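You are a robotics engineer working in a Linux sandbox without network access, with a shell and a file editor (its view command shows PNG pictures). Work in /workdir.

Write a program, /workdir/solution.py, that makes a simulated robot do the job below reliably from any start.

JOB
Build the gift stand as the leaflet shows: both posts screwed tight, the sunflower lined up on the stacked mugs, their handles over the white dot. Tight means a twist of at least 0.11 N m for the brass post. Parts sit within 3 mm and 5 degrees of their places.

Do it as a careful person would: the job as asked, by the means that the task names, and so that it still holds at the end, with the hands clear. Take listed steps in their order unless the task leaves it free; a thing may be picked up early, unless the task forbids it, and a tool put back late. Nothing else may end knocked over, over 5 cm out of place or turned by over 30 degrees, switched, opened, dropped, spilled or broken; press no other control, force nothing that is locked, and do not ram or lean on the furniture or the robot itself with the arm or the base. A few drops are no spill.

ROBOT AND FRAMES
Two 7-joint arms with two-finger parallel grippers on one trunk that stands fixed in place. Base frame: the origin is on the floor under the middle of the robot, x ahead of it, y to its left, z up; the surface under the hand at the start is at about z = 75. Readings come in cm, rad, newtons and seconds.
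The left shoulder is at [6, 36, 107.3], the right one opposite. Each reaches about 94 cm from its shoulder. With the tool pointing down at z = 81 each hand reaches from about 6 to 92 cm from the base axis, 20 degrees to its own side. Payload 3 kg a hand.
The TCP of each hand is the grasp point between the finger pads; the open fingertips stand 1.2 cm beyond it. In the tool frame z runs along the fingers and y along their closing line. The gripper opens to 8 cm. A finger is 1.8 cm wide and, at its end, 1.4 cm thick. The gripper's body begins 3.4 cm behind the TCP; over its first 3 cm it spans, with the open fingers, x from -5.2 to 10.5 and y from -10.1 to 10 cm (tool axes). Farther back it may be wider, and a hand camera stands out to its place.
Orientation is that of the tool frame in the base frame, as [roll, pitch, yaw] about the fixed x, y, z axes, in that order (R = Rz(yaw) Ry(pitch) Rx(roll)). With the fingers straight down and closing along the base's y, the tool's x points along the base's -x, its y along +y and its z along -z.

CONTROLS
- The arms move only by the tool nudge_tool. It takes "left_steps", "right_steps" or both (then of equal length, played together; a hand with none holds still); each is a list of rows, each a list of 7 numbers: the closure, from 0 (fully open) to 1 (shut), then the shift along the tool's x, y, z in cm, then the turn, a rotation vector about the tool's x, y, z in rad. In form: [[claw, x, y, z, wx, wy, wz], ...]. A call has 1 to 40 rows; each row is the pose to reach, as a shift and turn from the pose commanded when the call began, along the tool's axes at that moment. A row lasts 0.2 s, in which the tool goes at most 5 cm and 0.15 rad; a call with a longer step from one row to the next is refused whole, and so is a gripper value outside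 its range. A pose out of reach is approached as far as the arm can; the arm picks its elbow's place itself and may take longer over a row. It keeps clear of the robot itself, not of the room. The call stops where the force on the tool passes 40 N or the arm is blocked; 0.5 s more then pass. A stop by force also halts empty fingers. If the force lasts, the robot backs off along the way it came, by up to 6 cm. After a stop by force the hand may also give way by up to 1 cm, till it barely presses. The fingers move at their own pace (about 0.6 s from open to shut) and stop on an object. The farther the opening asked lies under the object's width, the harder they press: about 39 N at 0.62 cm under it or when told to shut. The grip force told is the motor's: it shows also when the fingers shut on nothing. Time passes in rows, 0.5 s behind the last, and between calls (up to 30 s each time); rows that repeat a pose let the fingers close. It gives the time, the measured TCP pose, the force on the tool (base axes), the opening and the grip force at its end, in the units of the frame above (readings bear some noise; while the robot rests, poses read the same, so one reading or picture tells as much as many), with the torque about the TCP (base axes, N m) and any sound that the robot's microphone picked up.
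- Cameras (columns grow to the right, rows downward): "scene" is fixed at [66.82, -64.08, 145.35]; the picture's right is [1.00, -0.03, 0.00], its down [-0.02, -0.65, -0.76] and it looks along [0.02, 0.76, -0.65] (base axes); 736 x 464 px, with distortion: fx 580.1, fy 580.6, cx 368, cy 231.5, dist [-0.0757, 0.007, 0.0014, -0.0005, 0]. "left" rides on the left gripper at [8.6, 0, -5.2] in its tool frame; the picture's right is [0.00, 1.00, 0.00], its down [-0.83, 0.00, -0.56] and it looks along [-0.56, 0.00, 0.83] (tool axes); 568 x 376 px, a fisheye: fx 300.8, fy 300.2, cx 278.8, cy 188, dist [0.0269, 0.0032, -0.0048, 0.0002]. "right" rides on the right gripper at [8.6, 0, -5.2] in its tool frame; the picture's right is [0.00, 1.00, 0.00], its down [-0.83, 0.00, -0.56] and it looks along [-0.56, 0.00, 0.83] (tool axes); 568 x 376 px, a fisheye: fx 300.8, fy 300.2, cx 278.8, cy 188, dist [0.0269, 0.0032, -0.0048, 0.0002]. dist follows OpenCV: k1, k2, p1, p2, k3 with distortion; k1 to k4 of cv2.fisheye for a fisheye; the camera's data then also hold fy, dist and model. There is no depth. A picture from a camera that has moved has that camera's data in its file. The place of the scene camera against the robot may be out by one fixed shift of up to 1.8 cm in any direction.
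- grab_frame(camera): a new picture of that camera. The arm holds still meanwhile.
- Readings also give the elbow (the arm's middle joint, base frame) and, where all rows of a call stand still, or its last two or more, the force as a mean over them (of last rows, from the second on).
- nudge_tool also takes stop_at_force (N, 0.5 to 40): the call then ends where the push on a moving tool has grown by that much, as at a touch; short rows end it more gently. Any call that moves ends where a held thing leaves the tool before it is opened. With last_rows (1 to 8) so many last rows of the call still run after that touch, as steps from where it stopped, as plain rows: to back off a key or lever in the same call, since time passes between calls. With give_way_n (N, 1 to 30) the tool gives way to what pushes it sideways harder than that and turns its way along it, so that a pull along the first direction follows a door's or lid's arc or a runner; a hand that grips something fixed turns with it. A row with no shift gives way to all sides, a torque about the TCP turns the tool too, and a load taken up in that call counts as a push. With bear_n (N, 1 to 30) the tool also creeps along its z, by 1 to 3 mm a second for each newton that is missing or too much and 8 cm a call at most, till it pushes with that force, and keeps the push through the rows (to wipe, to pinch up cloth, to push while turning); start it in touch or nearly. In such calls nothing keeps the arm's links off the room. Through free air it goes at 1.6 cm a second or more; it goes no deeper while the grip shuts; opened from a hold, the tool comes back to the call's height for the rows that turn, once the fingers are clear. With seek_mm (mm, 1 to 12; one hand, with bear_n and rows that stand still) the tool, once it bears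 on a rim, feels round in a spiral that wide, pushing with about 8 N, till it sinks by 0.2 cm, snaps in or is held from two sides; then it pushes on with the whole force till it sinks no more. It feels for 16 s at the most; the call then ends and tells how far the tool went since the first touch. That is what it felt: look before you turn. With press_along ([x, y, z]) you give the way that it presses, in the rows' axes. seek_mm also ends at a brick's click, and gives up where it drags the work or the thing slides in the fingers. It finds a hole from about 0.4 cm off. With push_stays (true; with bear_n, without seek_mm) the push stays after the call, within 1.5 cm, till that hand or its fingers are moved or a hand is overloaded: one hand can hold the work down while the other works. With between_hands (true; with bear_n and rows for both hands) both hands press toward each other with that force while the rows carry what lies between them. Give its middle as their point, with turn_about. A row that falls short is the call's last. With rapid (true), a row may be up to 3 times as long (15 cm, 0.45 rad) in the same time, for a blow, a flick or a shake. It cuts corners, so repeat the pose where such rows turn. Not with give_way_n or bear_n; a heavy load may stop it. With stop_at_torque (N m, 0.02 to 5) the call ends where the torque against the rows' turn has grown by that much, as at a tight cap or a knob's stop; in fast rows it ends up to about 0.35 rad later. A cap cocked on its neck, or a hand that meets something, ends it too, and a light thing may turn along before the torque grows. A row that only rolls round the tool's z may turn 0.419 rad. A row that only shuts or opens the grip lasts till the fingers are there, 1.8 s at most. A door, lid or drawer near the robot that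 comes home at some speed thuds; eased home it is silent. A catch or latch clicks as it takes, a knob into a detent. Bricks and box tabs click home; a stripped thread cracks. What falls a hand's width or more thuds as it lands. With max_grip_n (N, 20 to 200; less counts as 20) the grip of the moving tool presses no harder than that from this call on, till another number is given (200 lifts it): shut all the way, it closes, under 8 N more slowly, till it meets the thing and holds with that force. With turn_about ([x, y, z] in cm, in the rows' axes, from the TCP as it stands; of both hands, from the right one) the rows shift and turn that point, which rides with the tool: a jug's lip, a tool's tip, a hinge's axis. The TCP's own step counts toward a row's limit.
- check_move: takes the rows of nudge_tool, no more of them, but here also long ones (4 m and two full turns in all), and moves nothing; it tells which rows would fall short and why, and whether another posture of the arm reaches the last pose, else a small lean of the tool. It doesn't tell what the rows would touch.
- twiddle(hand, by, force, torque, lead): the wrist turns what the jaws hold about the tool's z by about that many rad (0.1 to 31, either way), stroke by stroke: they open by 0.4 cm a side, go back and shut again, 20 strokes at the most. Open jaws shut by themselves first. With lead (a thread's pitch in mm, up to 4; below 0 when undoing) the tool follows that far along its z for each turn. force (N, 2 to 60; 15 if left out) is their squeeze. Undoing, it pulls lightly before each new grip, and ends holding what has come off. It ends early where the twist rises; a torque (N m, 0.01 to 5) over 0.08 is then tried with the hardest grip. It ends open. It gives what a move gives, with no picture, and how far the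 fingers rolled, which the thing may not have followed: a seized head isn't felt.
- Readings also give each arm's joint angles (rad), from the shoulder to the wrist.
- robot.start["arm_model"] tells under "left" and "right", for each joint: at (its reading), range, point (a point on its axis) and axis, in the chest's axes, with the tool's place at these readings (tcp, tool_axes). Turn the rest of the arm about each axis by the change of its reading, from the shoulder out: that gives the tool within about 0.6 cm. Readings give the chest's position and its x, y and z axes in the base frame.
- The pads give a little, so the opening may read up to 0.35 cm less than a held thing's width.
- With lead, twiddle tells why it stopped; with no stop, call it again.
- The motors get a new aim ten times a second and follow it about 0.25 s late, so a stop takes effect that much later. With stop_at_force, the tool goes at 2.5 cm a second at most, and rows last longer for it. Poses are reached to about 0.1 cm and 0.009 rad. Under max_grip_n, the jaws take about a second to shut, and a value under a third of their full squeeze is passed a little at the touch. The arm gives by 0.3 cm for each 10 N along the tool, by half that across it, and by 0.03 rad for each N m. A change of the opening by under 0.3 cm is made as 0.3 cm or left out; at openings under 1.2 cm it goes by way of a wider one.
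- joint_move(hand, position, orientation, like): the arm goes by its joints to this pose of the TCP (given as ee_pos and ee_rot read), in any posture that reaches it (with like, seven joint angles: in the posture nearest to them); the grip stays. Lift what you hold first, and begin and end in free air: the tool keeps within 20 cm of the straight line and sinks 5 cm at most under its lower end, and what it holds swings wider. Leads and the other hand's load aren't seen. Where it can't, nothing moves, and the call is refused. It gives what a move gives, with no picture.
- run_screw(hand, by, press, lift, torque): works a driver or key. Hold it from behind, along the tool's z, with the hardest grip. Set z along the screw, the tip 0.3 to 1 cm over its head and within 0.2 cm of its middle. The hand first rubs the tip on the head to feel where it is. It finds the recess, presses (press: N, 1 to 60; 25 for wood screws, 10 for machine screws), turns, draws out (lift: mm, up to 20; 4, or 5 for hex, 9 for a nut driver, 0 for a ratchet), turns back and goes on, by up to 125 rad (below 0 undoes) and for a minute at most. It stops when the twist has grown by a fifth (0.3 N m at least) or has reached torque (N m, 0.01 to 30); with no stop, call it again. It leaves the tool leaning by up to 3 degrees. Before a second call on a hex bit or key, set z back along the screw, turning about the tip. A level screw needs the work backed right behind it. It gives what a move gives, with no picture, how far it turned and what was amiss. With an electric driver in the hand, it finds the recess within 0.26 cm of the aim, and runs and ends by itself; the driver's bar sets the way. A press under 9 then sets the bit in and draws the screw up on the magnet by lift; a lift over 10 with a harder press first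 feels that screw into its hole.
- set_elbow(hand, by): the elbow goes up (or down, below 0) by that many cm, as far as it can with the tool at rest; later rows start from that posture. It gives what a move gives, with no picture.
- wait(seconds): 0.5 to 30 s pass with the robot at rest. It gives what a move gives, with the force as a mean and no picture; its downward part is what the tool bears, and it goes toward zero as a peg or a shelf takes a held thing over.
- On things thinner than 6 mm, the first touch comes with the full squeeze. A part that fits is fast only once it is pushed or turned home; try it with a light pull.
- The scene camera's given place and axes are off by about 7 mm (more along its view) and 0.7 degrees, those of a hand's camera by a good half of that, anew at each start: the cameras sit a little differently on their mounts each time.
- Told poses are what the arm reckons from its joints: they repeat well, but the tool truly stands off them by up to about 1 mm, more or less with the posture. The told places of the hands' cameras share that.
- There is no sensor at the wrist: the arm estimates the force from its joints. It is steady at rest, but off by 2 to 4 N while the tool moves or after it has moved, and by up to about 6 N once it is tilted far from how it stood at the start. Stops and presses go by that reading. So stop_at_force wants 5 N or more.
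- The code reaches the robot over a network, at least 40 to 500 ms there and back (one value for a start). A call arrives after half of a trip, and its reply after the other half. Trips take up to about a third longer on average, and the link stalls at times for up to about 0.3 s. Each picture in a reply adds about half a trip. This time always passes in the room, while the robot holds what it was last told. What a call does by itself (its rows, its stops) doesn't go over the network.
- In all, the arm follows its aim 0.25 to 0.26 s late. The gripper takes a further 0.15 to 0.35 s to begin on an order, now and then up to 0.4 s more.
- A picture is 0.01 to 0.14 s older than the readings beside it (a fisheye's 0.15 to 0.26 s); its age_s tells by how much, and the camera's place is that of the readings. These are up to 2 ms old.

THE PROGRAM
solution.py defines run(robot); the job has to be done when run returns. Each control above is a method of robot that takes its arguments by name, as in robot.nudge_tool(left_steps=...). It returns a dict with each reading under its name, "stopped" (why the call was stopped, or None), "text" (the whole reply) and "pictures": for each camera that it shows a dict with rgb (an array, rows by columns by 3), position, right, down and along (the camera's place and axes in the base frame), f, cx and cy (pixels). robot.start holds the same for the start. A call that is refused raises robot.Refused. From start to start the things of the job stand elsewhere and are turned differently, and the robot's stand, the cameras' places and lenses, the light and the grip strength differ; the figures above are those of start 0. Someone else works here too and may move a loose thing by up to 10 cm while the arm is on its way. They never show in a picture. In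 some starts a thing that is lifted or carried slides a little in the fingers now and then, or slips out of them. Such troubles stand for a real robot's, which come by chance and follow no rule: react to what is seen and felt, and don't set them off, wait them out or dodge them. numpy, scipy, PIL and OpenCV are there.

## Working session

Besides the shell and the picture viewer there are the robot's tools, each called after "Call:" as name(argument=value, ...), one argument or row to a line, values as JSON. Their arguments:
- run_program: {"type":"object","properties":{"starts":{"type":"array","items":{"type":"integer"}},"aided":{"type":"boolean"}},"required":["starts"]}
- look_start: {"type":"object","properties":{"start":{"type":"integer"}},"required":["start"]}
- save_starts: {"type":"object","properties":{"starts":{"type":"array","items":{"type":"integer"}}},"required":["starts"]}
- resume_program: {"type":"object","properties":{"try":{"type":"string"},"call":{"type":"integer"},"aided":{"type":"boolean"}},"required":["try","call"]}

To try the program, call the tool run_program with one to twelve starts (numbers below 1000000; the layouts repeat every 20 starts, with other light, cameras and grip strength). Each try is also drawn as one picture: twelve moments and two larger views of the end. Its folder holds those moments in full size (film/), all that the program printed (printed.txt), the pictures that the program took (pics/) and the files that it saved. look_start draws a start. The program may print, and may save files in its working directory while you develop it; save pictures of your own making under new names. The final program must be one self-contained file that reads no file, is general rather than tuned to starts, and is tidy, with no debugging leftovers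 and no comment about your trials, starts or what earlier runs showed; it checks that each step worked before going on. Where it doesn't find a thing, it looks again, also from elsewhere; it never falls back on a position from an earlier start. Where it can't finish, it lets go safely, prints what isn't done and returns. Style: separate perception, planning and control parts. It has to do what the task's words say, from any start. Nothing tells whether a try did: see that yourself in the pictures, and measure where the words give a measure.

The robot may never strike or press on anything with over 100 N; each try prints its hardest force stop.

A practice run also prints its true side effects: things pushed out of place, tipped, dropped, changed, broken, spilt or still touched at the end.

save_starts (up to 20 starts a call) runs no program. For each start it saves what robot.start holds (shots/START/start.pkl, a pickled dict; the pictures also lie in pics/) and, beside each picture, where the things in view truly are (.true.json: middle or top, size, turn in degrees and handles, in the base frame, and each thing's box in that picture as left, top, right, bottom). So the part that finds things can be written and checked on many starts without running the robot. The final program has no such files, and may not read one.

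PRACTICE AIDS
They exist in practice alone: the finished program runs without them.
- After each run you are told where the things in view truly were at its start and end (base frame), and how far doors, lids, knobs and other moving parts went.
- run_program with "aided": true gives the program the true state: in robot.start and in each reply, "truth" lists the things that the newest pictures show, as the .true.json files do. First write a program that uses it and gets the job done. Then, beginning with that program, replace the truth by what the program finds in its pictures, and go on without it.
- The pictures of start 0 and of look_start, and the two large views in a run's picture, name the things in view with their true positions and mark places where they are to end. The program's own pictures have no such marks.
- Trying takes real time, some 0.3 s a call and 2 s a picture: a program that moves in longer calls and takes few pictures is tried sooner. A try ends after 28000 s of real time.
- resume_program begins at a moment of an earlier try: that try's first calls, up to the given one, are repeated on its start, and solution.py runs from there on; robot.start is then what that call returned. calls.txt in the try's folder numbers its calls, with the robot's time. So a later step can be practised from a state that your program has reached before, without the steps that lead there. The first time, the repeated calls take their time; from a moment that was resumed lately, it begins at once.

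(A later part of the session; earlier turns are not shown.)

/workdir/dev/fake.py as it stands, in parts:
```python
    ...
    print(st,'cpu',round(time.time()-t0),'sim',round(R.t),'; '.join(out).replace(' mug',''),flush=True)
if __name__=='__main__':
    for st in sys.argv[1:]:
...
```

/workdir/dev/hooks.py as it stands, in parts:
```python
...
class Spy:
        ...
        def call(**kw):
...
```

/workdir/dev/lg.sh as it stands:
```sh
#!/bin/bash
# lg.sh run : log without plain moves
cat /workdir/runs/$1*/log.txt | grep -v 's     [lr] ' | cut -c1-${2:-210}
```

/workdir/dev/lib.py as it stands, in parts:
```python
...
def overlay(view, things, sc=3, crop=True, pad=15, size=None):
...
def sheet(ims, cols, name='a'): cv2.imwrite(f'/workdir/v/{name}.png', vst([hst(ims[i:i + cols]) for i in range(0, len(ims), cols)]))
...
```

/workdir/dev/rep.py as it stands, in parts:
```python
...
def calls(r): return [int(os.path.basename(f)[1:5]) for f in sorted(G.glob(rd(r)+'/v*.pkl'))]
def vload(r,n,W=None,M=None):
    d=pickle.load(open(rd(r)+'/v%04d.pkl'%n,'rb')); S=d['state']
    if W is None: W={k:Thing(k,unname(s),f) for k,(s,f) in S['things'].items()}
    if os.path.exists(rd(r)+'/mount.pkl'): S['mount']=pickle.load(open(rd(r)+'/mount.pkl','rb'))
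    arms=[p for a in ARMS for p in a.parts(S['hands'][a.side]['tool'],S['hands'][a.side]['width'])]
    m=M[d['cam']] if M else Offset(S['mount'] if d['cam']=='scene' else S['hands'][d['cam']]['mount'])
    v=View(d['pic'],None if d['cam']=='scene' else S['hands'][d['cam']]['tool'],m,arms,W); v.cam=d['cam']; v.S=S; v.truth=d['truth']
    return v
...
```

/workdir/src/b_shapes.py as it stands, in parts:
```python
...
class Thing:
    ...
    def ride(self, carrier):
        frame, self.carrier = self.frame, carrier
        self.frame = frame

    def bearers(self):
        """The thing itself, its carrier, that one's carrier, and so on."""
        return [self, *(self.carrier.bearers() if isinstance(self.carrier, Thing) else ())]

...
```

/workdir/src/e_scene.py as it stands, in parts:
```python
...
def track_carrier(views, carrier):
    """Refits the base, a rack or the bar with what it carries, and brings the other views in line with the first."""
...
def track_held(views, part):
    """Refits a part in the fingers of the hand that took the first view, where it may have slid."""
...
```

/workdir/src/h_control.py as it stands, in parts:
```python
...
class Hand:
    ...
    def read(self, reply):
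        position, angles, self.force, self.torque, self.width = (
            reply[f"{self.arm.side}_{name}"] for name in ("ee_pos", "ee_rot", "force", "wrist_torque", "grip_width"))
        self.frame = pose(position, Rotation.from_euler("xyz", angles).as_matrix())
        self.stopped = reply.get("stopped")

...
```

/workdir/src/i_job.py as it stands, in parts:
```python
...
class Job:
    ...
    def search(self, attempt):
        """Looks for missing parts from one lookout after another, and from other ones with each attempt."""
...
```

Call:
run_program(
  starts=[35,27],
  aided=true,
)

```text
start 35: the program ran to its end; ended at 2424 s after 1022 calls; force stops 0; side effects: none; picture: runs/028_start35/film.png
truly, at the start (base frame, cm): green stacking mug middle [77.7, 23.4, 77.5], turned -47.0 degrees; teal stacking mug middle [65.0, 13.2, 77.5], turned -41.0 degrees; blue stacking mug middle [92.2, 23.7, 77.5], turned 157.0 degrees; orange stacking mug middle [60.5, 27.8, 77.5], turned 60.0 degrees; bamboo bar middle [70.1, -12.1, 75.6], turned 1.0 degrees; sunflower coaster middle [63.2, 0.9, 78.9], turned 90.0 degrees; mocha spoon middle [64.9, -17.0, 80.6], turned -90.0 degrees; sunflower coaster middle [63.2, -2.4, 78.9], turned 90.0 degrees; mocha spoon middle [68.2, -17.0, 80.6], turned -90.0 degrees; sunflower coaster middle [63.2, -5.7, 78.9], turned 90.0 degrees; mocha spoon middle [71.5, -17.0, 80.6], turned -90.0 degrees; sunflower coaster middle [63.2, -9.0, 78.9], turned 90.0 degrees; mocha spoon middle [74.8, -17.0, 80.6], turned -90.0 degrees; brass post middle [81.8, -17.0, 85.7], turned -90.0 degrees; brass post middle [88.6, -17.0, 85.7], turned -90.0 degrees; cream tape roll middle [64.2, -30.7, 75.9], turned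 -90.0 degrees
truly, at the end (base frame, cm): green stacking mug middle [80.8, 2.7, 79.0], turned -90.0 degrees; teal stacking mug middle [80.8, 2.6, 83.5], turned -89.0 degrees; blue stacking mug middle [80.7, 2.6, 88.0], turned -90.0 degrees; orange stacking mug middle [80.8, 2.7, 92.5], turned -90.0 degrees; bamboo bar middle [70.1, -12.1, 75.6], turned 1.0 degrees; sunflower coaster middle [63.0, 1.2, 79.5], turned -155.0 degrees; mocha spoon middle [64.9, -17.0, 80.6], turned -90.0 degrees; sunflower coaster middle [63.2, -2.0, 78.9], turned -90.0 degrees; mocha spoon middle [68.2, -17.0, 80.6], turned -90.0 degrees; sunflower coaster middle [63.2, -5.7, 78.9], turned 90.0 degrees; mocha spoon middle [71.5, -17.0, 80.6], turned -90.0 degrees; sunflower coaster middle [80.6, -3.8, 79.3], turned -90.0 degrees; mocha spoon middle [74.8, -17.0, 80.6], turned -90.0 degrees; brass post middle [85.7, 8.5, 87.3], turned -144.0 degrees; brass post middle [85.7, -1.5, 87.3], turned -60.0 degrees; tape spool middle [61.7, -41.0, 77.1], turned -90.0 degrees
#50 MISHAP the post 1 slipped out of the fingers
#63 MISHAP the post 1 lies otherwise than planned
#463 MISHAP the coaster 1 sits off its place
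#470 MISHAP the coaster 1 is not where it was
#524 MISHAP the coaster 1 was not found
#573 MISHAP the coaster 1 was not found
#678 MISHAP the coaster 4 does not go into its seat
#735 MISHAP the coaster 4 has slid too far in the fingers
#831 MISHAP the coaster 4 does not go into its seat
#838 MISHAP the coaster 4 had to be set down
#855 MISHAP the coaster 3 did not come free
#856 MISHAP the coaster 3 slipped out of the fingers
#958 MISHAP the coaster 3 does not go into its seat
#1007 MISHAP the coaster rack does not show
#1020 MISHAP the fingers did not get hold of the coaster 1
Stopped: the fingers did not get hold of the coaster 1.
Not done: coaster 1, coaster 2, coaster 3, coaster 4, bar, spoon 1, spoon 2, spoon 3, spoon 4.
calls 1022 time 2424.2 cpu 516

start 27: the program ran to its end; ended at 1810 s after 870 calls; force stops 0; side effects: none; picture: runs/028_start27/film.png
truly, at the start (base frame, cm): green stacking mug middle [82.2, 33.3, 77.5], turned 89.0 degrees; teal stacking mug middle [62.9, 22.2, 77.5], turned -122.0 degrees; blue stacking mug middle [91.7, 33.7, 77.5], turned 157.0 degrees; orange stacking mug middle [67.2, 33.5, 77.5], turned -161.0 degrees; bamboo bar middle [71.5, 15.5, 76.8], turned -91.0 degrees; sunflower coaster middle [63.2, 10.9, 78.9], turned 90.0 degrees; mocha spoon middle [64.9, -7.0, 80.6], turned -90.0 degrees; sunflower coaster middle [63.2, 7.6, 78.9], turned 90.0 degrees; mocha spoon middle [68.2, -7.0, 80.6], turned -90.0 degrees; sunflower coaster middle [63.2, 4.3, 78.9], turned 90.0 degrees; mocha spoon middle [71.5, -7.0, 80.6], turned -90.0 degrees; sunflower coaster middle [63.2, 1.0, 78.9], turned 90.0 degrees; mocha spoon middle [74.8, -7.0, 80.6], turned -90.0 degrees; brass post middle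 [81.8, -7.0, 85.7], turned -90.0 degrees; brass post middle [88.6, -7.0, 85.7], turned -90.0 degrees; cream tape roll middle [64.2, -20.7, 75.9], turned -90.0 degrees
truly, at the end (base frame, cm): green stacking mug middle [80.8, 12.7, 79.0], turned -90.0 degrees; teal stacking mug middle [80.8, 12.8, 83.5], turned -90.0 degrees; blue stacking mug middle [80.8, 12.8, 88.0], turned -89.0 degrees; orange stacking mug middle [80.8, 12.7, 92.5], turned -90.0 degrees; bamboo bar middle [71.5, 15.5, 76.8], turned -91.0 degrees; sunflower coaster middle [80.5, 6.0, 79.3], turned 179.0 degrees; mocha spoon middle [64.9, -7.0, 80.6], turned -90.0 degrees; sunflower coaster middle [80.5, 3.0, 79.3], turned 178.0 degrees; mocha spoon middle [68.2, -7.0, 80.6], turned -90.0 degrees; sunflower coaster middle [80.5, 21.5, 79.3], turned -90.0 degrees; mocha spoon middle [71.5, -7.0, 80.6], turned -90.0 degrees; sunflower coaster middle [80.6, 24.2, 79.3], turned 179.0 degrees; mocha spoon middle [74.8, -7.0, 80.6], turned -90.0 degrees; brass post middle [85.8, 18.6, 87.3], turned -47.0 degrees; brass post middle [85.7, 8.6, 87.3], turned -57.0 degrees; tape spool middle [61.7, -38.0, 77.1], turned -90.0 degrees
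#206 MISHAP the post 2 sits off its place
#214 MISHAP the post 2 lies otherwise than planned
#382 MISHAP the right arm has no clear way
#628 MISHAP the coaster 2 sits off its place
#639 MISHAP the coaster 2 did not come free
#640 MISHAP the coaster 2 slipped out of the fingers
#682 MISHAP the coaster 2 is not where it was
#738 MISHAP the coaster 2 was not found
#748 MISHAP the coaster 2 is not where it was
#773 MISHAP the coaster 2 is not where it was
#798 MISHAP the coaster 2 is not where it was
#856 MISHAP the coaster 2 was not found
#868 MISHAP the coaster 2 is not where it was
Stopped: the coaster 2 is not where it was.
Not done: coaster 2, bar, spoon 1, spoon 2, spoon 3, spoon 4.
calls 870 time 1810.1 cpu 333
```

```bash
cd /workdir; grep -n "" runs/028_start35/log.txt | awk -F'[#: ]' '$3>=436 && $3<=472' | cut -d: -f2- | cut -c1-235
```

```text
#436 1086s carrier base 0.79 [82.11  3.48 76.94  0.    0.   -0.16] moved [-0.03 -0.01 -0.01 -0.02] [array([ 0.1 ,  0.05, -0.12])] TRUE [82.1, 3.5, 76.6] yaw -90.0 tilt 0 z [75.0, 78.2]
#436 1086s contest [73, 97, 97, 34, 94, 89, 4, 77, 67]
#436 1086s seated orange mug 0.92 off [ 0.02  0.01  0.07 -0.38 -0.54  0.13] TRUE [80.8, 2.7, 92.5] yaw -90.0 tilt 0 z [90.0, 95.0]
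#436 1086s STEP coaster 1 cpu 261
#436 1086s approach coaster 1 l az0 p45U w0.5 s2.0
#437 1100s     l 1 c0.82  [78.1, 1.31, 97.8] F [-2.4, -0.9, -0.8] T [-0.07, -0.13, -0.31] w 1.44 
#439 1105s     r 14 c0.00  [45.97, -41.07, 106.06] F [-1.6, -0.4, 1.9] T [0.17, -0.22, -0.07] w 8.0 
#441 1108s     l 10 c0.82  [56.5, -9.05, 85.83] F [-0.7, -0.8, -0.5] T [0.1, 0.04, 0.03] w 1.44 
#443 1110s carrier coaster rack 0.76 [63.16 -4.   74.92  0.    0.    0.11] moved [-0.04  0.01 -0.05  0.17] [] TRUE [63.2, -2.4, 78.9] yaw 90.0 tilt 90 z [75.4, 82.4]
#443 1110s contest [20, 20, 20, 0, 3, 24, 17, -7, -9]
#443 1110s seated coaster 1 0.96 off [ 0.  0.  0.  0.  0. -0.] TRUE [63.2, -9.0, 78.9] yaw 90.0 tilt 90 z [75.4, 82.4]
#444 1112s     l 1 c0.82  [56.53, -9.04, 85.85] F [-0.8, -0.8, -0.5] T [0.1, 0.04, 0.04] w 1.44 
#445 1115s     l 10 c0.82 {'stop_at_force': 8.0} [60.08, -8.97, 82.25] F [-1.6, -0.9, 1.2] T [-0.11, 0.07, 0.01] w 1.44 
#446 1116s     l 1 c1.00  [60.06, -8.99, 82.28] F [0.0, -0.5, 1.1] T [-0.21, 0.11, -0.04] w 0.42 
#447 1119s     l 10 c1.00 {'stop_at_force': 15.0} [60.04, -8.95, 86.75] F [-0.4, -2.7, -0.8] T [0.03, 0.1, 0.23] w 0.42 
#447 1119s put coaster 1 l az-0 p45U w0.5 s2.0 [80.49 -4.12 75.74  0.    0.   -0.16] w 0.42
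#449 1124s     l 15 c1.00  [77.4, -4.12, 86.86] F [-1.0, -1.6, -0.2] T [-0.06, 0.18, 0.13] w 0.42 
#451 1129s     r 15 c0.00  [80.5, -23.81, 93.6] F [-2.2, -0.1, 0.4] T [0.13, -0.35, -0.05] w 8.0 
#451 1129s watch [  0. -30.  10.]
#455 1133s carrier base 0.73 [82.12  3.49 76.92  0.    0.   -0.18] moved [ 0.01  0.01 -0.02 -0.02] [array([ 0.06, -0.04, -0.01])] TRUE [82.1, 3.5, 76.6] yaw -90.0 tilt 0 z [75.0, 78.2]
#455 1133s contest [41, 43, 43, 42, 41]
#455 1133s held coaster 1 0.81 [80.41 -4.08 79.93  0.09  0.26 -0.33] moved [-0.05  0.03  0.02  0.11  0.18 -0.02] TRUE [80.4, -4.1, 83.5] yaw -177.0 tilt 90 z [79.9, 87.0]
#456 1138s     l 7 c1.00 {'stop_at_force': 6.0} [77.39, -4.1, 84.27] F [-1.9, -1.9, 0.9] T [0.03, 0.07, 0.2] w 0.42 
#457 1143s     l 14 c1.00 {'stop_at_force': 6.0} [77.38, -4.09, 82.71] F [-2.3, -2.6, 1.5] T [-0.25, -0.14, 0.23] w 0.42 
#457 1143s lower True dz 0.06 F [-2.3, -2.6, 1.5]
#458 1145s     l 1 c0.84  [77.36, -4.09, 82.63] F [-1.0, -2.1, 0.3] T [-0.19, -0.01, 0.19] w 1.31 
#459 1148s     l 11 c0.84 {'stop_at_force': 10.0} [73.8, -4.09, 86.22] F [-0.2, -1.6, -0.2] T [0.0, -0.17, 0.16] w 1.31 
#463 1151s carrier base 0.73 [82.1   3.47 76.93  0.    0.   -0.09] moved [-0.02 -0.01  0.02  0.08] [array([ 0.07, -0.  , -0.07])] TRUE [82.1, 3.5, 76.6] yaw -90.0 tilt 0 z [75.0, 78.2]
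#463 1151s contest [7, 18, 17, 15, 12, 7, 10, 19, 15]
#463 1151s seated coaster 1 0.57 off [-0.02 -0.06  0.01  0.25  0.69  6.85] TRUE [80.5, -4.3, 79.3] yaw 90.0 tilt 93 z [75.8, 82.8]
#463 1151s MISHAP the coaster 1 sits off its place
#463 1151s STEP coaster 1 cpu 278
#463 1151s approach coaster 1 l az7 p34U w0.5 s2.4
#464 1167s     l 1 c0.82  [73.82, -4.08, 86.2] F [-0.3, -1.5, -0.1] T [-0.02, -0.16, 0.15] w 1.31 
#466 1172s     r 15 c0.00  [45.95, -41.0, 106.05] F [0.6, 1.2, 1.7] T [0.07, -0.04, -0.05] w 8.0 
#468 1174s     l 3 c0.82  [74.73, -4.89, 86.39] F [-1.8, -1.2, -0.8] T [-0.08, -0.23, 0.02] w 1.31 
#470 1175s carrier base 0.62 [82.11  3.46 76.95  0.    0.   -0.08] moved [ 0.   -0.01  0.02  0.01] [] TRUE [82.1, 3.5, 76.6] yaw -90.0 tilt 0 z [75.0, 78.2]
#470 1175s contest [-6, -5, -5, -9, -11, -8, -7, -9, -5]
#470 1175s seated coaster 1 0.24 off [0. 0. 0. 0. 0. 0.] TRUE [80.5, -4.3, 79.3] yaw 90.0 tilt 93 z [75.8, 82.8]
#470 1175s MISHAP the coaster 1 is not where it was
#471 1181s     l 13 c0.82 {'stop_at_force': 10.0} [74.8, -4.91, 92.38] F [-1.1, -0.9, -1.0] T [-0.02, -0.18, -0.05] w 1.31 
```

```bash
cd /workdir && dev/lg.sh 028_start27 200 | awk -F'[# ]' '$2>=500 && $2<=690' | grep -v STEP
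```

```text
#502 1128s carrier base 0.82 [82.2  13.61 76.94  0.    0.   -0.07] moved [0.12 0.07 0.02 0.27] [array([-0.12,  0.06,  0.03])] TRUE [82.1, 13.6, 76.6] yaw -90.0 tilt 0 z [75.0, 78.2]
#502 1128s contest [56, 52, 36, 53, 50]
#502 1128s held orange mug 0.81 [ 80.74  13.48  93.43   0.39  -0.36 -90.53] moved [ 0.06  0.02  0.04  0.44  0.03 -0.22] TRUE [80.7, 12.6, 95.9] yaw -90.0 tilt 0 z [93.4, 98.4]
#504 1136s lower True dz 0.04 F [0.0, -0.4, 0.3]
#510 1144s carrier base 0.81 [82.17 13.64 76.91  0.    0.   -0.03] moved [-0.03  0.03 -0.03  0.04] [array([-0.04,  0.06, -0.03])] TRUE [82.1, 13.6, 76.6] yaw -90.0 tilt 0 z [75.0, 78.2]
#510 1144s contest [22, 76, 76, 49, 71, 65, 14, 57, 52]
#510 1144s seated orange mug 0.80 off [ 0.06 -0.04  0.06  0.07 -0.05  0.22] TRUE [80.8, 12.7, 92.5] yaw -90.0 tilt 0 z [90.0, 95.0]
#510 1144s approach coaster 3 r az89 p31D w7.0 s1.8
#516 1160s carrier coaster rack 0.64 [63.15  6.17 74.99  0.    0.   -0.46] moved [-0.02  0.12  0.05 -0.4 ] [] TRUE [63.2, 7.6, 78.9] yaw 90.0 tilt 90 z [75.4, 82.4]
#516 1160s contest [15, 15, 15, 6, 10, -2, -5, 14, 15]
#516 1160s seated coaster 3 0.75 off [ 0.  0.  0.  0.  0. -0.] TRUE [63.2, 7.6, 78.9] yaw 90.0 tilt 90 z [75.4, 82.4]
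#520 1169s put coaster 3 r az90 p30D w7.0 s1.5 [80.56  3.04 75.71  0.    0.   -0.03] w 6.97
#525 1180s watch [-26.  15.  10.]
#529 1183s carrier base 0.87 [82.13 13.68 76.96  0.    0.   -0.3 ] moved [-0.03  0.04  0.04 -0.27] [array([ 0.1 , -0.07, -0.1 ])] TRUE [82.1, 13.6, 76.6] yaw -90.0 tilt 0 z [75.0, 78.2]
#529 1183s contest [94, 94, 91, 94, 91]
#529 1183s held coaster 3 0.88 [80.49  2.95 79.97 -0.67  0.37 -0.36] moved [-0.05 -0.06  0.06 -0.44  0.35 -0.3 ] TRUE [80.5, 2.9, 83.4] yaw -110.0 tilt 89 z [79.9, 87.0]
#531 1192s lower True dz 0.11 F [-0.1, -0.7, -0.3]
#537 1199s carrier base 0.72 [82.19 13.71 76.9   0.    0.   -0.23] moved [ 0.05  0.03 -0.05  0.07] [array([ 0.17, -0.13, -0.04])] TRUE [82.1, 13.6, 76.6] yaw -90.0 tilt 0 z [75.0, 78.2]
#537 1199s contest [23, 60, 61, 24, 56, 9, 1, 63, -12]
#537 1199s seated coaster 3 0.72 off [-0.02 -0.03  0.08 -0.21  0.17  0.61] TRUE [80.5, 3.0, 79.3] yaw 90.0 tilt 90 z [75.8, 82.8]
#537 1199s approach coaster 4 r az-0 p35U w0.5 s2.3
#544 1216s carrier coaster rack 0.76 [63.1   6.04 74.9   0.    0.   -0.06] moved [-0.05 -0.12 -0.1   0.4 ] [] TRUE [63.2, 4.3, 78.9] yaw 90.0 tilt 90 z [75.4, 82.4]
#544 1216s contest [22, 22, 22, 5, 0, 18, 18, -8, -6]
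#544 1216s seated coaster 4 1.00 off [ 0.  0.  0.  0. -0.  0.] TRUE [63.2, 10.9, 78.9] yaw 90.0 tilt 90 z [75.4, 82.4]
#548 1224s put coaster 4 r az-0 p35U w0.5 s1.5 [80.56  6.12 75.7   0.    0.   -0.23] w 0.46
#552 1232s watch [-28.  28.  13.]
#556 1236s carrier base 0.72 [82.06 13.65 76.87  0.    0.   -0.11] moved [-0.13 -0.06 -0.03  0.12] [array([ 0.02, -0.15, -0.15])] TRUE [82.1, 13.6, 76.6] yaw -90.0 tilt 0 z [75.0, 78.2]
#556 1236s contest [42, 52, 50, 53, 54]
#556 1236s held coaster 4 0.88 [80.15  6.09 79.73 -0.01  4.04 -0.06] moved [-0.38 -0.03 -0.16 -0.28  4.07 -0.02] TRUE [80.5, 6.1, 83.3] yaw 179.0 tilt 90 z [79.6, 87.0]
#562 1247s watch [-28.  28.  13.]
#566 1250s carrier base 0.75 [82.07 13.68 76.86  0.    0.   -0.11] moved [ 0.01  0.03 -0.01 -0.  ] [array([ 0.07, -0.14, -0.11])] TRUE [82.1, 13.6, 76.6] yaw -90.0 tilt 0 z [75.0, 78.2]
#566 1250s contest [52, 53, 47, 52, 40]
#566 1250s held coaster 4 0.86 [80.49  6.08 79.85  0.06  0.01  0.01] moved [ 0.    0.   -0.02  0.    0.1   0.05] TRUE [80.6, 6.0, 83.4] yaw 10.0 tilt 90 z [79.9, 87.0]
#568 1259s lower True dz 0.07 F [1.1, 0.3, 2.0]
#574 1266s carrier base 0.71 [82.06 13.64 76.85  0.    0.   -0.11] moved [-0.01 -0.03 -0.01 -0.  ] [array([-0.  , -0.14, -0.11])] TRUE [82.1, 13.6, 76.6] yaw -90.0 tilt 0 z [75.0, 78.2]
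#574 1266s contest [-9, 35, 35, 14, -7, 20, 29, -6, -15]
#574 1266s seated coaster 4 0.68 off [ 0.01 -0.04  0.06  0.79 -0.04 -0.12] TRUE [80.5, 6.0, 79.3] yaw 90.0 tilt 91 z [75.8, 82.8]
#574 1266s approach coaster 1 l az-84 p9D w7.0 s2.5
#580 1281s carrier coaster rack 0.80 [63.18  5.88 74.91  0.    0.    0.07] moved [ 0.09 -0.17  0.01  0.13] [] TRUE [63.2, 4.3, 78.9] yaw 90.0 tilt 90 z [75.4, 82.4]
#580 1281s contest [25, 24, 24, 6, 1, -7, -11, 21, 0]
#580 1281s seated coaster 1 0.81 off [ 0.  0.  0.  0.  0. -0.] TRUE [63.2, 1.0, 78.9] yaw 90.0 tilt 90 z [75.4, 82.4]
#584 1291s put coaster 1 l az-90 p10D w7.0 s2.5 [80.48 24.25 75.65  0.    0.   -0.11] w 6.97
#589 1304s watch [-15. -26.  10.]
#593 1308s carrier base 0.76 [82.14 13.5  76.91  0.    0.   -0.16] moved [ 0.09 -0.14  0.06 -0.05] [array([-0.06, -0.02, -0.13])] TRUE [82.1, 13.6, 76.6] yaw -90.0 tilt 0 z [75.0, 78.2]
#593 1308s contest [99, 100, 95, 101, 101]
#593 1308s held coaster 1 0.83 [80.4  24.2  79.85 -0.46  1.03 -0.15] moved [-0.13 -0.07  0.06 -0.7   1.06 -0.17] TRUE [80.5, 24.4, 83.4] yaw -151.0 tilt 89 z [79.8, 86.9]
#595 1317s lower True dz 0.06 F [0.3, -0.2, -0.3]
#601 1325s carrier base 0.67 [82.1  13.5  76.89  0.    0.   -0.26] moved [-0.04 -0.   -0.02 -0.1 ] [array([-0.03, -0.05, -0.12])] TRUE [82.1, 13.6, 76.6] yaw -90.0 tilt 0 z [75.0, 78.2]
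#601 1325s contest [29, 72, 73, 69, 38, 14, 17, 71, 73]
#601 1325s seated coaster 1 0.78 off [ 0.01 -0.06  0.05 -0.14  0.07 -0.1 ] TRUE [80.6, 24.2, 79.3] yaw 90.0 tilt 90 z [75.8, 82.8]
#601 1325s approach coaster 2 l az-88 p20D w7.0 s2.4
#608 1340s carrier coaster rack 0.78 [63.18  5.89 74.94  0.    0.    0.02] moved [-0.    0.01  0.03 -0.05] [] TRUE [63.2, 4.3, 78.9] yaw 90.0 tilt 90 z [75.4, 82.4]
#608 1340s contest [37, 37, 37, 31, 14, -7, 8, 36, 37]
#608 1340s seated coaster 2 0.81 off [ 0.  0.  0.  0.  0. -0.] TRUE [63.2, 4.3, 78.9] yaw 90.0 tilt 90 z [75.4, 82.4]
#612 1350s put coaster 2 l az-90 p20D w7.0 s2.4 [80.54 21.1  75.69  0.    0.   -0.26] w 6.97
#616 1362s watch [-19. -19.  15.]
#620 1365s carrier base 0.68 [82.14 13.51 76.9   0.    0.   -0.32] moved [ 0.04  0.01  0.   -0.06] [array([-0.08, -0.02, -0.1 ])] TRUE [82.1, 13.6, 76.6] yaw -90.0 tilt 0 z [75.0, 78.2]
#620 1365s contest [77, 75, 74, 75, 72]
#620 1365s held coaster 2 0.86 [80.45 21.15 79.91  0.39  0.8  -0.24] moved [-0.12  0.02  0.04  0.33  0.89  0.35] TRUE [80.5, 21.2, 83.4] yaw -157.0 tilt 90 z [79.9, 87.0]
#622 1376s lower True dz 0.09 F [-0.1, -0.5, 0.3]
#628 1383s carrier base 0.61 [82.13 13.51 76.91  0.    0.   -0.2 ] moved [-0.01  0.    0.01  0.12] [array([-0.07, -0.02, -0.11])] TRUE [82.1, 13.6, 76.6] yaw -90.0 tilt 0 z [75.0, 78.2]
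#628 1383s contest [-37, 14, 19, -40, 38, -19, 0, -15, -17]
#628 1383s seated coaster 2 0.66 off [ 0.04  0.35  0.04 -6.52  0.12 -0.17] TRUE [80.6, 21.5, 79.3] yaw -90.0 tilt 83 z [75.8, 82.8]
#628 1383s MISHAP the coaster 2 sits off its place
#628 1383s approach coaster 2 l az-91 p37D w7.0 s1.8
#635 1399s carrier base 0.76 [82.12 13.52 76.97  0.    0.   -0.28] moved [-0.01  0.01  0.06 -0.07] [] TRUE [82.1, 13.6, 76.6] yaw -90.0 tilt 0 z [75.0, 78.2]
#635 1399s contest [6, 5, 5, 4, 11, -3, -2, 4, 1]
#635 1399s seated coaster 2 0.90 off [-0.    0.34 -0.05 -5.69 -0.05 -0.09] TRUE [80.6, 21.5, 79.3] yaw -90.0 tilt 83 z [75.8, 82.8]
#639 1411s MISHAP the coaster 2 did not come free
#640 1412s MISHAP the coaster 2 slipped out of the fingers
#646 1420s found []
#651 1427s found []
#657 1438s found []
#662 1443s found []
#670 1459s found []
#675 1465s found [('coaster 2', array([63.38,  7.55, 75.34,  1.19,  0.22, -2.12]))]
#675 1465s approach coaster 2 l az-93 p19D w7.0 s2.4
#682 1479s carrier coaster rack 0.41 [63.14  5.83 74.94  0.    0.   -0.12] moved [-0.03 -0.06 -0.01 -0.13] [] TRUE [80.5, 6.0, 79.3] yaw 179.0 tilt 90 z [75.8, 82.8]
#682 1479s contest [-22, -24, -24, -19, -17, -20, -20, -19, -25]
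#682 1479s seated coaster 2 0.16 off [-0.  0.  0.  0. -0.  0.] TRUE [80.5, 6.0, 79.3] yaw 179.0 tilt 90 z [75.8, 82.8]
#682 1479s MISHAP the coaster 2 is not where it was
```

```bash
cd /workdir && for r in runs/026_* runs/027_* runs/028_*; do echo $r $(ls -l --time-style=+%H:%M:%S $r/printed.txt $r/calls.txt | awk '{print $6}') first $(ls -l --time-style=+%H:%M:%S $r/pics/*.png | awk '{print $6}' | sort | sed -n '1p;$p') $(ls $r/pics/*.png | wc -l) $(tail -1 $r/printed.txt); done
```

```text
runs/026_start0 00:00:00 11:21:06 first 00:00:00 00:00:00 47 calls 391 time 1117.5 cpu 352
runs/026_start1 00:00:00 11:02:57 first 00:00:00 00:00:00 109 calls 361 time 525.9 cpu 276
runs/026_start10 00:00:00 11:14:19 first 00:00:00 00:00:00 62 calls 304 time 814.7 cpu 324
runs/026_start2 00:00:00 11:11:10 first 00:00:00 00:00:00 48 calls 276 time 745.6 cpu 313
runs/026_start4 00:00:00 11:07:06 first 00:00:00 00:00:00 33 calls 198 time 628.6 cpu 275
runs/026_start7 00:00:00 10:42:15 first 00:00:00 00:00:00 7 calls 17 time 31.4 cpu 9
runs/027_start0 00:00:00 12:34:17 first 00:00:00 00:00:00 107 calls 653 time 1380.9 cpu 462
runs/027_start1 00:00:00 12:24:50 first 00:00:00 00:00:00 66 calls 484 time 1084.9 cpu 452
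runs/027_start10 00:00:00 12:47:03 first 00:00:00 00:00:00 210 calls 938 time 1939.5 cpu 489
runs/027_start2 00:00:00 12:48:36 first 00:00:00 00:00:00 219 calls 961 time 1853.5 cpu 540
runs/027_start5 00:00:00 12:33:49 first 00:00:00 00:00:00 109 calls 641 time 1378.4 cpu 464
runs/027_start7 00:00:00 12:27:05 first 00:00:00 00:00:00 82 calls 490 time 1184.2 cpu 443
runs/028_start27 00:00:00 14:20:10 first 00:00:00 00:00:00 145 calls 870 time 1810.1 cpu 333
runs/028_start35 00:00:00 14:45:56 first 00:00:00 00:00:00 204 calls 1022 time 2424.2 cpu 516
```

```bash
cd /workdir && cat > /tmp/cl.py <<'EOF'
import re,glob
for r in sorted(glob.glob('/workdir/runs/02[78]*')):
    L=open(r+'/log.txt').read().split('\n'); put=None
    for i,l in enumerate(L):
        if ' put coaster' in l: put=l
        if re.search(r'(released|seated) coaster',l) and put:
            j=max((k for k in range(i) if ' lower ' in L[k]),default=0)
            if i-j>9: continue
            mv=[x for x in L[j-3:i] if re.search(r's     [lr] ',x)]
            def f(x):
                m=re.search(r'\[([^\]]*)\] F \[([^\]]*)\] T \[([^\]]*)\] w (\S+)',x); p=m[1].split(', '); return '(%s %s %s|%s)'%(p[0][-4:],p[1],p[2],m[2].replace(',',''))
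            h=[x for x in L[:j] if ' held coaster' in x][-1]
            print(r[-9:].replace('start',''),L[j].split()[0],' '.join(put.split()[5:9]),'held',re.search(r'\] *yaw \S+ tilt (\d+)',h)[1] if 'TRUE' in h else '',*[f(x) for x in mv[-4:]],'->',re.search(r'TRUE (\[.*?\])',l)[1][6:-1] if 'TRUE' in l else '',re.search(r'tilt (\d+)',l)[1] if 'TRUE' in l else '')
            put=None
EOF
./py /tmp/cl.py
```

```text
27_0 #441 l az-1 p45U w0.5 held 90 (7.46 -4.06 83.52|0.1 -1.0 2.8) (7.57 -4.17 82.35|-0.1 -1.2 2.7) (7.57 -4.17 82.34|-0.2 -1.6 1.7) (4.02 -4.14 85.79|0.3 -0.3 0.5) ->  -4.1, 79.3 90
27_0 #462 l az-91 p20D w7.0 held 89 (0.73 11.13 83.53|0.2 -0.1 1.1) (0.72 11.2 81.94|0.5 -0.4 1.3) (0.72 11.2 81.94|0.5 -0.6 0.9) (80.7 12.87 86.61|0.6 0.1 0.5) ->  11.3, 79.3 88
27_0 #483 l az-91 p10D w7.0 held 90 (0.78 14.14 83.64|0.4 -1.9 0.8) (0.81 14.14 81.96|0.6 -0.6 0.3) (0.79 14.15 81.95|0.8 0.6 -0.1) (0.78 15.06 86.81|-0.1 0.2 -0.1) ->  13.9, 79.3 96
27_0 #509 l az-91 p20D w7.0 held 92 (0.71 14.4 83.34|-0.3 0.3 0.7) (0.69 14.33 81.85|1.2 0.3 2.0) (0.68 14.43 81.85|0.8 1.4 0.8) (0.72 16.11 86.52|0.2 0.7 0.4) ->  14.1, 79.3 91
27_0 #532 r az89 p20D w7.0 held 90 (0.47 -7.03 83.65|0.1 0.5 0.2) (0.51 -7.04 82.0|-0.4 1.4 1.3) (0.51 -7.04 82.0|-0.3 1.5 1.3) (0.42 -8.77 86.71|-1.0 1.6 -1.3) ->  -7.2, 79.3 93
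27_1 #438 r az0 p55U w0.5 held 90 (7.56 0.92 83.42|2.1 -1.5 2.2) (6.89 0.99 82.32|4.0 -0.5 1.8) (6.89 0.99 82.32|4.6 -0.7 0.5) (2.79 0.95 85.21|3.2 0.2 -0.9) ->  0.9, 79.9 90
27_1 #459 r az90 p20D w7.0 held 90 (0.44 -2.13 83.42|-0.1 0.2 -0.3) (0.48 -2.07 81.87|0.7 -0.1 0.9) (0.48 -2.07 81.87|0.6 -0.7 0.5) (80.5 -3.73 86.56|-0.3 -0.7 -0.2) ->  -2.1, 79.3 90
7_10 #392 l az-1 p45U w0.5 held 90 (7.44 -4.16 83.44|0.7 0.4 4.8) (7.54 -4.15 82.24|-1.0 -0.4 4.6) (7.53 -4.15 82.24|-0.5 -0.6 3.3) (74.0 -4.11 85.74|-0.5 -0.7 1.1) ->  -4.1, 79.3 90
7_10 #413 l az-91 p20D w7.0 held 89 (0.72 11.12 83.57|0.9 0.0 1.2) (0.72 11.11 81.97|-0.3 1.1 1.4) (80.6 11.09 81.97|0.5 0.9 0.6) (80.7 12.77 86.68|0.9 -0.1 0.5) ->  11.3, 79.3 86
7_10 #434 l az-91 p10D w7.0 held 90 (0.69 14.07 83.53|0.5 0.3 1.1) (80.7 14.02 81.91|-0.5 -2.6 1.0) (0.68 14.13 81.91|0.4 -2.1 1.0) (0.73 14.93 86.88|0.3 0.0 -0.4) ->  13.8, 79.3 97
7_10 #457 r az89 p10D w7.0 held 90 (0.39 -7.12 83.49|-0.5 0.2 -1.1) (0.39 -7.07 81.92|-0.9 0.4 -0.8) (0.39 -7.07 81.93|-0.7 0.2 -1.4) (0.43 -7.92 86.83|-1.2 -1.6 -1.6) ->  -7.1, 79.3 90
7_10 #480 l az-91 p10D w7.0 held 90 (0.58 13.69 83.37|0.3 1.9 0.4) (80.6 13.72 81.87|-0.5 -0.6 -0.1) (80.6 13.73 81.86|-1.1 -0.7 -0.6) (0.62 14.6 86.84|-0.6 0.0 -1.0) ->  14.1, 79.3 90
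27_2 #449 l az-1 p45U w0.5 held 90 (7.54 -4.06 83.79|-0.5 0.0 -2.1) (7.44 -4.05 82.23|0.6 -2.3 -3.9) (7.44 -4.05 82.23|0.4 -2.4 -4.4) (3.96 -4.0 85.8|1.3 -0.7 -5.3) ->  -4.0, 79.3 90
27_2 #470 l az-91 p20D w7.0 held 89 (0.54 11.03 83.37|-0.2 -0.4 -1.9) (0.55 11.04 81.9|-0.4 -2.7 -0.5) (0.61 11.14 81.86|-0.5 -2.5 -1.3) (0.57 12.82 86.53|-0.5 -1.2 -4.2) ->  11.2, 79.3 90
27_2 #491 l az-91 p10D w7.0 held 90 (0.61 14.02 83.44|-0.6 -0.9 -1.3) (0.63 14.1 81.91|-1.4 -0.5 -0.1) (0.63 14.1 81.91|-1.1 -0.5 -0.5) (0.62 15.01 86.76|-0.5 0.8 -2.6) ->  13.8, 79.3 97
27_2 #515 r az89 p10D w7.0 held 90 (0.29 -6.91 83.06|1.8 0.0 0.5) (0.46 -6.91 81.85|0.1 0.4 0.1) (0.46 -6.91 81.84|0.4 0.5 -0.9) (0.44 -7.73 86.78|2.8 0.0 -0.4) ->  -7.0, 79.3 90
27_2 #538 l az-91 p10D w7.0 held 89 (0.53 13.88 83.36|-0.8 -1.5 -0.6) (0.59 13.92 81.81|-1.8 -1.2 -2.2) (0.58 13.92 81.8|-1.6 -1.2 -2.8) (0.61 14.78 86.64|-1.6 -0.4 -3.2) ->  14.1, 79.3 90
27_5 #421 l az0 p45U w0.5 held 90 (7.49 -4.04 83.79|-0.3 0.2 0.5) (77.5 -4.07 82.27|0.0 -1.1 1.9) (77.5 -4.07 82.27|0.3 -1.2 1.4) (3.96 -4.05 85.73|0.0 0.2 0.6) ->  -4.0, 79.3 90
27_5 #442 l az-90 p20D w7.0 held 90 (0.39 11.22 83.42|-0.5 0.9 0.4) (0.41 11.17 81.89|0.2 0.0 1.5) (0.42 11.17 81.9|0.3 0.1 1.1) (0.42 12.93 86.58|1.4 0.7 0.6) ->  11.2, 79.3 90
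27_5 #463 l az-90 p10D w7.0 held 90 (0.42 14.1 83.45|0.3 0.7 1.4) (0.44 14.07 81.82|0.6 -0.7 1.6) (0.44 14.07 81.81|0.5 -0.6 1.3) (0.48 14.96 86.67|-0.3 0.6 1.2) ->  13.8, 79.3 97
27_5 #491 l az-90 p20D w7.0 held 90 (0.42 14.29 83.45|1.0 -0.1 1.5) (0.45 14.28 81.79|0.8 0.4 1.1) (0.45 14.28 81.79|0.9 0.5 0.7) (0.45 16.03 86.39|1.0 1.0 0.3) ->  14.2, 79.3 90
27_5 #514 r az90 p20D w7.0 held 90 (0.48 -6.99 83.49|0.1 -0.3 1.4) (0.52 -7.01 81.89|0.7 0.3 2.0) (0.48 -7.04 81.88|1.3 0.6 1.6) (0.48 -8.8 86.55|2.0 0.0 0.5) ->  -7.1, 79.3 90
8_27 #531 r az90 p30D w7.0 held 89 (0.48 2.95 83.33|0.1 0.1 -0.7) (0.44 2.99 81.89|-0.1 -0.7 -0.3) (0.48 2.96 81.87|0.3 0.1 -0.5) (0.47 0.48 86.18|0.2 0.9 -1.2) ->  3.0, 79.3 90
8_27 #568 r az-0 p35U w0.5 held 90 (7.38 6.08 83.75|1.0 -0.2 0.6) (77.4 6.1 82.28|1.1 0.3 2.0) (77.4 6.1 82.28|1.2 0.4 2.1) (4.27 6.06 86.1|1.4 0.3 -0.3) ->  6.0, 79.3 91
8_27 #595 l az-90 p10D w7.0 held 89 (0.56 24.2 83.35|-0.6 -0.2 0.2) (80.6 24.12 81.84|0.3 -0.2 -0.3) (80.6 24.13 81.85|0.3 -0.1 0.1) (0.61 25.03 86.79|-0.9 0.2 -0.6) ->  24.2, 79.3 90
8_27 #622 l az-90 p20D w7.0 held 90 (0.61 21.23 83.36|-1.1 0.2 -1.7) (0.61 21.26 81.86|-0.1 -0.5 0.3) (0.61 21.26 81.86|-0.1 -0.4 0.2) (0.64 22.97 86.51|1.0 -1.4 -2.3) ->  21.5, 79.3 83
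8_35 #457 l az-0 p45U w0.5 held 90 (7.39 -4.1 84.27|-1.9 -1.9 0.9) (7.38 -4.09 82.71|-2.3 -2.6 1.5) (7.36 -4.09 82.63|-1.0 -2.1 0.3) (73.8 -4.09 86.22|-0.2 -1.6 -0.2) ->  -4.3, 79.3 93
8_35 #710 l az0 p55U w0.5 held 90 (9.99 1.0 84.18|-0.8 -0.9 -0.5) (60.0 1.0 82.34|-1.3 -1.8 0.3) (0.01 1.0 82.34|-1.1 -1.6 0.4) (5.68 0.98 84.88|-1.0 -2.3 -0.5) ->  0.8, 78.9 94
```

```bash
cd /workdir && awk -F'[# ]' '$2>=633 && $2<=641' runs/028_start27/log.txt | cut -c1-200; echo; awk -F'[# ]' '$2>=196 && $2<=215 || $2>=376 && $2<=384' runs/028_start27/log.txt | grep -v 's     [lr] ' | cut -c1-220; cat > dev/putv.py <<'EOF'
# putv.py run call [call...] : draw the views of a look (at or before each call) with the things as they were then thought to be
from rep import *
def pair(r,n):
    """the views of the inspection that ends at call n"""
    cs=calls(r); i=cs.index(min(cs,key=lambda c:abs(c-n))); ns=cs[i-1:i+1] if cs[i]-cs[i-1]<=2 else [cs[i]]
    v=vload(r,ns[0]); W=v.things; vs=[v]+[vload(r,k,W) for k in ns[1:]]
    R=v.S['riding']
    for k in R: W[k].ride(W[R[k] if isinstance(R,dict) else 'base'])
    ld=v.S['hands'][v.cam]['load'] if v.cam!='scene' else None
    return vs,W,(W[ld[0]] if ld else None)
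if __name__=='__main__':
  ims=[]
  for a in sys.argv[2:]:
    r,a=a.split(':') if ':' in a else (sys.argv[1],a)
    vs,W,p=pair(r,int(a)); B=W['base']; track_carrier(vs,B)
    if p: track_held(vs,p)
    for v in vs: ims.append(overlay(v,[t for t in W.values() if t is p or B in t.bearers()],crop='all' if v.cam=='scene' else False,size=(568,376)))
  sheet(ims,4 if len(ims)>6 else 2 if len(ims)<5 else 3)
EOF
./py dev/putv.py 028_start35 463 470 028_start27:628 028_start27:635
```

```text
#633 1398s     l 4 c0.00  [80.7, 24.93, 85.9] F [-0.8, -1.4, -0.9] T [0.18, -0.19, -0.17] w 7.78 
#635 1399s carrier base 0.76 [82.12 13.52 76.97  0.    0.   -0.28] moved [-0.01  0.01  0.06 -0.07] [] TRUE [82.1, 13.6, 76.6] yaw -90.0 tilt 0 z [75.0, 78.2]
#635 1399s contest [6, 5, 5, 4, 11, -3, -2, 4, 1]
#635 1399s seated coaster 2 0.90 off [-0.    0.34 -0.05 -5.69 -0.05 -0.09] TRUE [80.6, 21.5, 79.3] yaw -90.0 tilt 83 z [75.8, 82.8]
#636 1404s     l 1 c0.00  [80.57, 25.31, 85.82] F [-0.8, 0.0, -0.8] T [0.07, -0.25, -0.02] w 7.78 
#637 1407s     l 11 c0.00 {'stop_at_force': 8.0} [80.63, 22.47, 81.77] F [-0.3, -1.4, -1.1] T [0.1, -0.19, -0.14] w 7.78 
#638 1409s     l 1 c1.00  [80.62, 22.46, 81.76] F [-0.7, -1.2, -0.6] T [0.08, -0.23, -0.18] w 6.94 
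#639 1411s     l 10 c1.00 {'stop_at_force': 15.0} [80.58, 22.48, 84.72] F [-0.2, 0.6, -0.6] T [-0.15, -0.14, -0.16] w 5.86 stopped in row 7 (left hand): the held thing left the tool; the commanded pos
#639 1411s MISHAP the coaster 2 did not come free
#640 1412s MISHAP the coaster 2 slipped out of the fingers
#641 1416s     l 13 c1.00 {'stop_at_force': 10.0} [80.6, 22.49, 90.76] F [-1.1, -0.9, -0.9] T [0.17, -0.21, -0.08] w 0.0 

#198 452s carrier base 0.88 [82.01 13.68 76.95  0.    0.   -0.19] moved [-0.1   0.14 -0.05 -0.1 ] [array([ 0.02, -0.11, -0.22])] TRUE [82.1, 13.6, 76.6] yaw -90.0 tilt 0 z [75.0, 78.2]
#198 452s contest [46, 46, 44, 33, 47]
#198 452s held post 2 0.73 [85.59  8.58 81.17  0.16  0.54 29.96] moved [-0.06 -0.01 -0.01 -0.06  0.41 -0.02] TRUE [85.7, 8.5, 91.5] yaw -44.0 tilt 0 z [81.2, 101.9]
#200 460s lower True dz 0.41 F [1.6, -0.1, 0.1]
#206 468s carrier base 0.86 [82.02 13.71 76.93  0.    0.   -0.2 ] moved [ 0.01  0.03 -0.02 -0.01] [array([ 0.02, -0.12, -0.26])] TRUE [82.1, 13.6, 76.6] yaw -90.0 tilt 0 z [75.0, 78.2]
#206 468s contest [54, 63, 64, 11, 32, -44, -20, 64, 60]
#206 468s seated post 2 0.79 off [ 0.02 -0.05 -0.02  0.22  0.02 16.01] TRUE [85.7, 8.6, 87.7] yaw -44.0 tilt 0 z [77.4, 98.0]
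#206 468s MISHAP the post 2 sits off its place
#206 468s STEP post 1 cpu 148
#206 468s approach post 2 l az1 p25U w2.1 s2.3
#214 484s carrier base 0.78 [82.08 13.66 76.95  0.    0.   -0.07] moved [ 0.06 -0.05  0.02  0.13] [] TRUE [82.1, 13.6, 76.6] yaw -90.0 tilt 0 z [75.0, 78.2]
#214 484s contest [15, 20, 20, -19, -10, 0, -1, 23, 23]
#214 484s seated post 2 0.65 off [ 0.03  0.    0.08 -0.01 -0.29 12.33] TRUE [85.7, 8.6, 87.7] yaw -44.0 tilt 0 z [77.4, 98.0]
#214 484s MISHAP the post 2 lies otherwise than planned
#214 484s STEP post 1 cpu 149
#214 484s approach post 2 l az14 p25U w2.1 s2.3
#376 866s check: right hand would fall short: row 19, 20 (row 19: the arm would meet the other arm; short by 2.3 cm and 0.0 rad; no clear posture reaches the last pose from here; it does with the tool turned by [0.506, -
#377 866s check: right hand would fall short: row 18, 19, 20 (row 18: the arm would meet the other arm; short by 0.3 cm and 0.0 rad; no clear posture reaches the last pose from here; it does with the tool turned by [0.50
#378 866s check: right hand would fall short: row 19, 20 (row 19: the arm would meet the other arm; short by 2.6 cm and 0.0 rad; no clear posture reaches the last pose from here; it does with the tool turned by [0.506, -
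#379 866s check: right hand would fall short: row 19, 20 (row 19: the arm would meet the other arm; short by 2.3 cm and 0.0 rad; no clear posture reaches the last pose from here; it does with the tool turned by [0.506, -
#380 866s check: right hand would fall short: row 16, 17, 18, 19, 20 (row 16: the arm would meet the other arm; short by 2.0 cm and 0.017 rad; no clear posture reaches the last pose from here; it does with the tool turne
#381 866s check: right hand would fall short: row 19, 20 (row 19: the arm would meet the other arm; short by 3.0 cm and 0.0 rad; no clear posture reaches the last pose from here; it does with the tool turned by [0.506, -
#382 866s check: right hand would fall short: row 18, 19, 20 (row 18: the arm would meet the other arm; short by 1.5 cm and 0.0 rad; no clear posture reaches the last pose from here; it does with the tool turned by [0.50
#382 866s MISHAP the right arm has no clear way
#384 874s watch [-15. -25.  11.]
```

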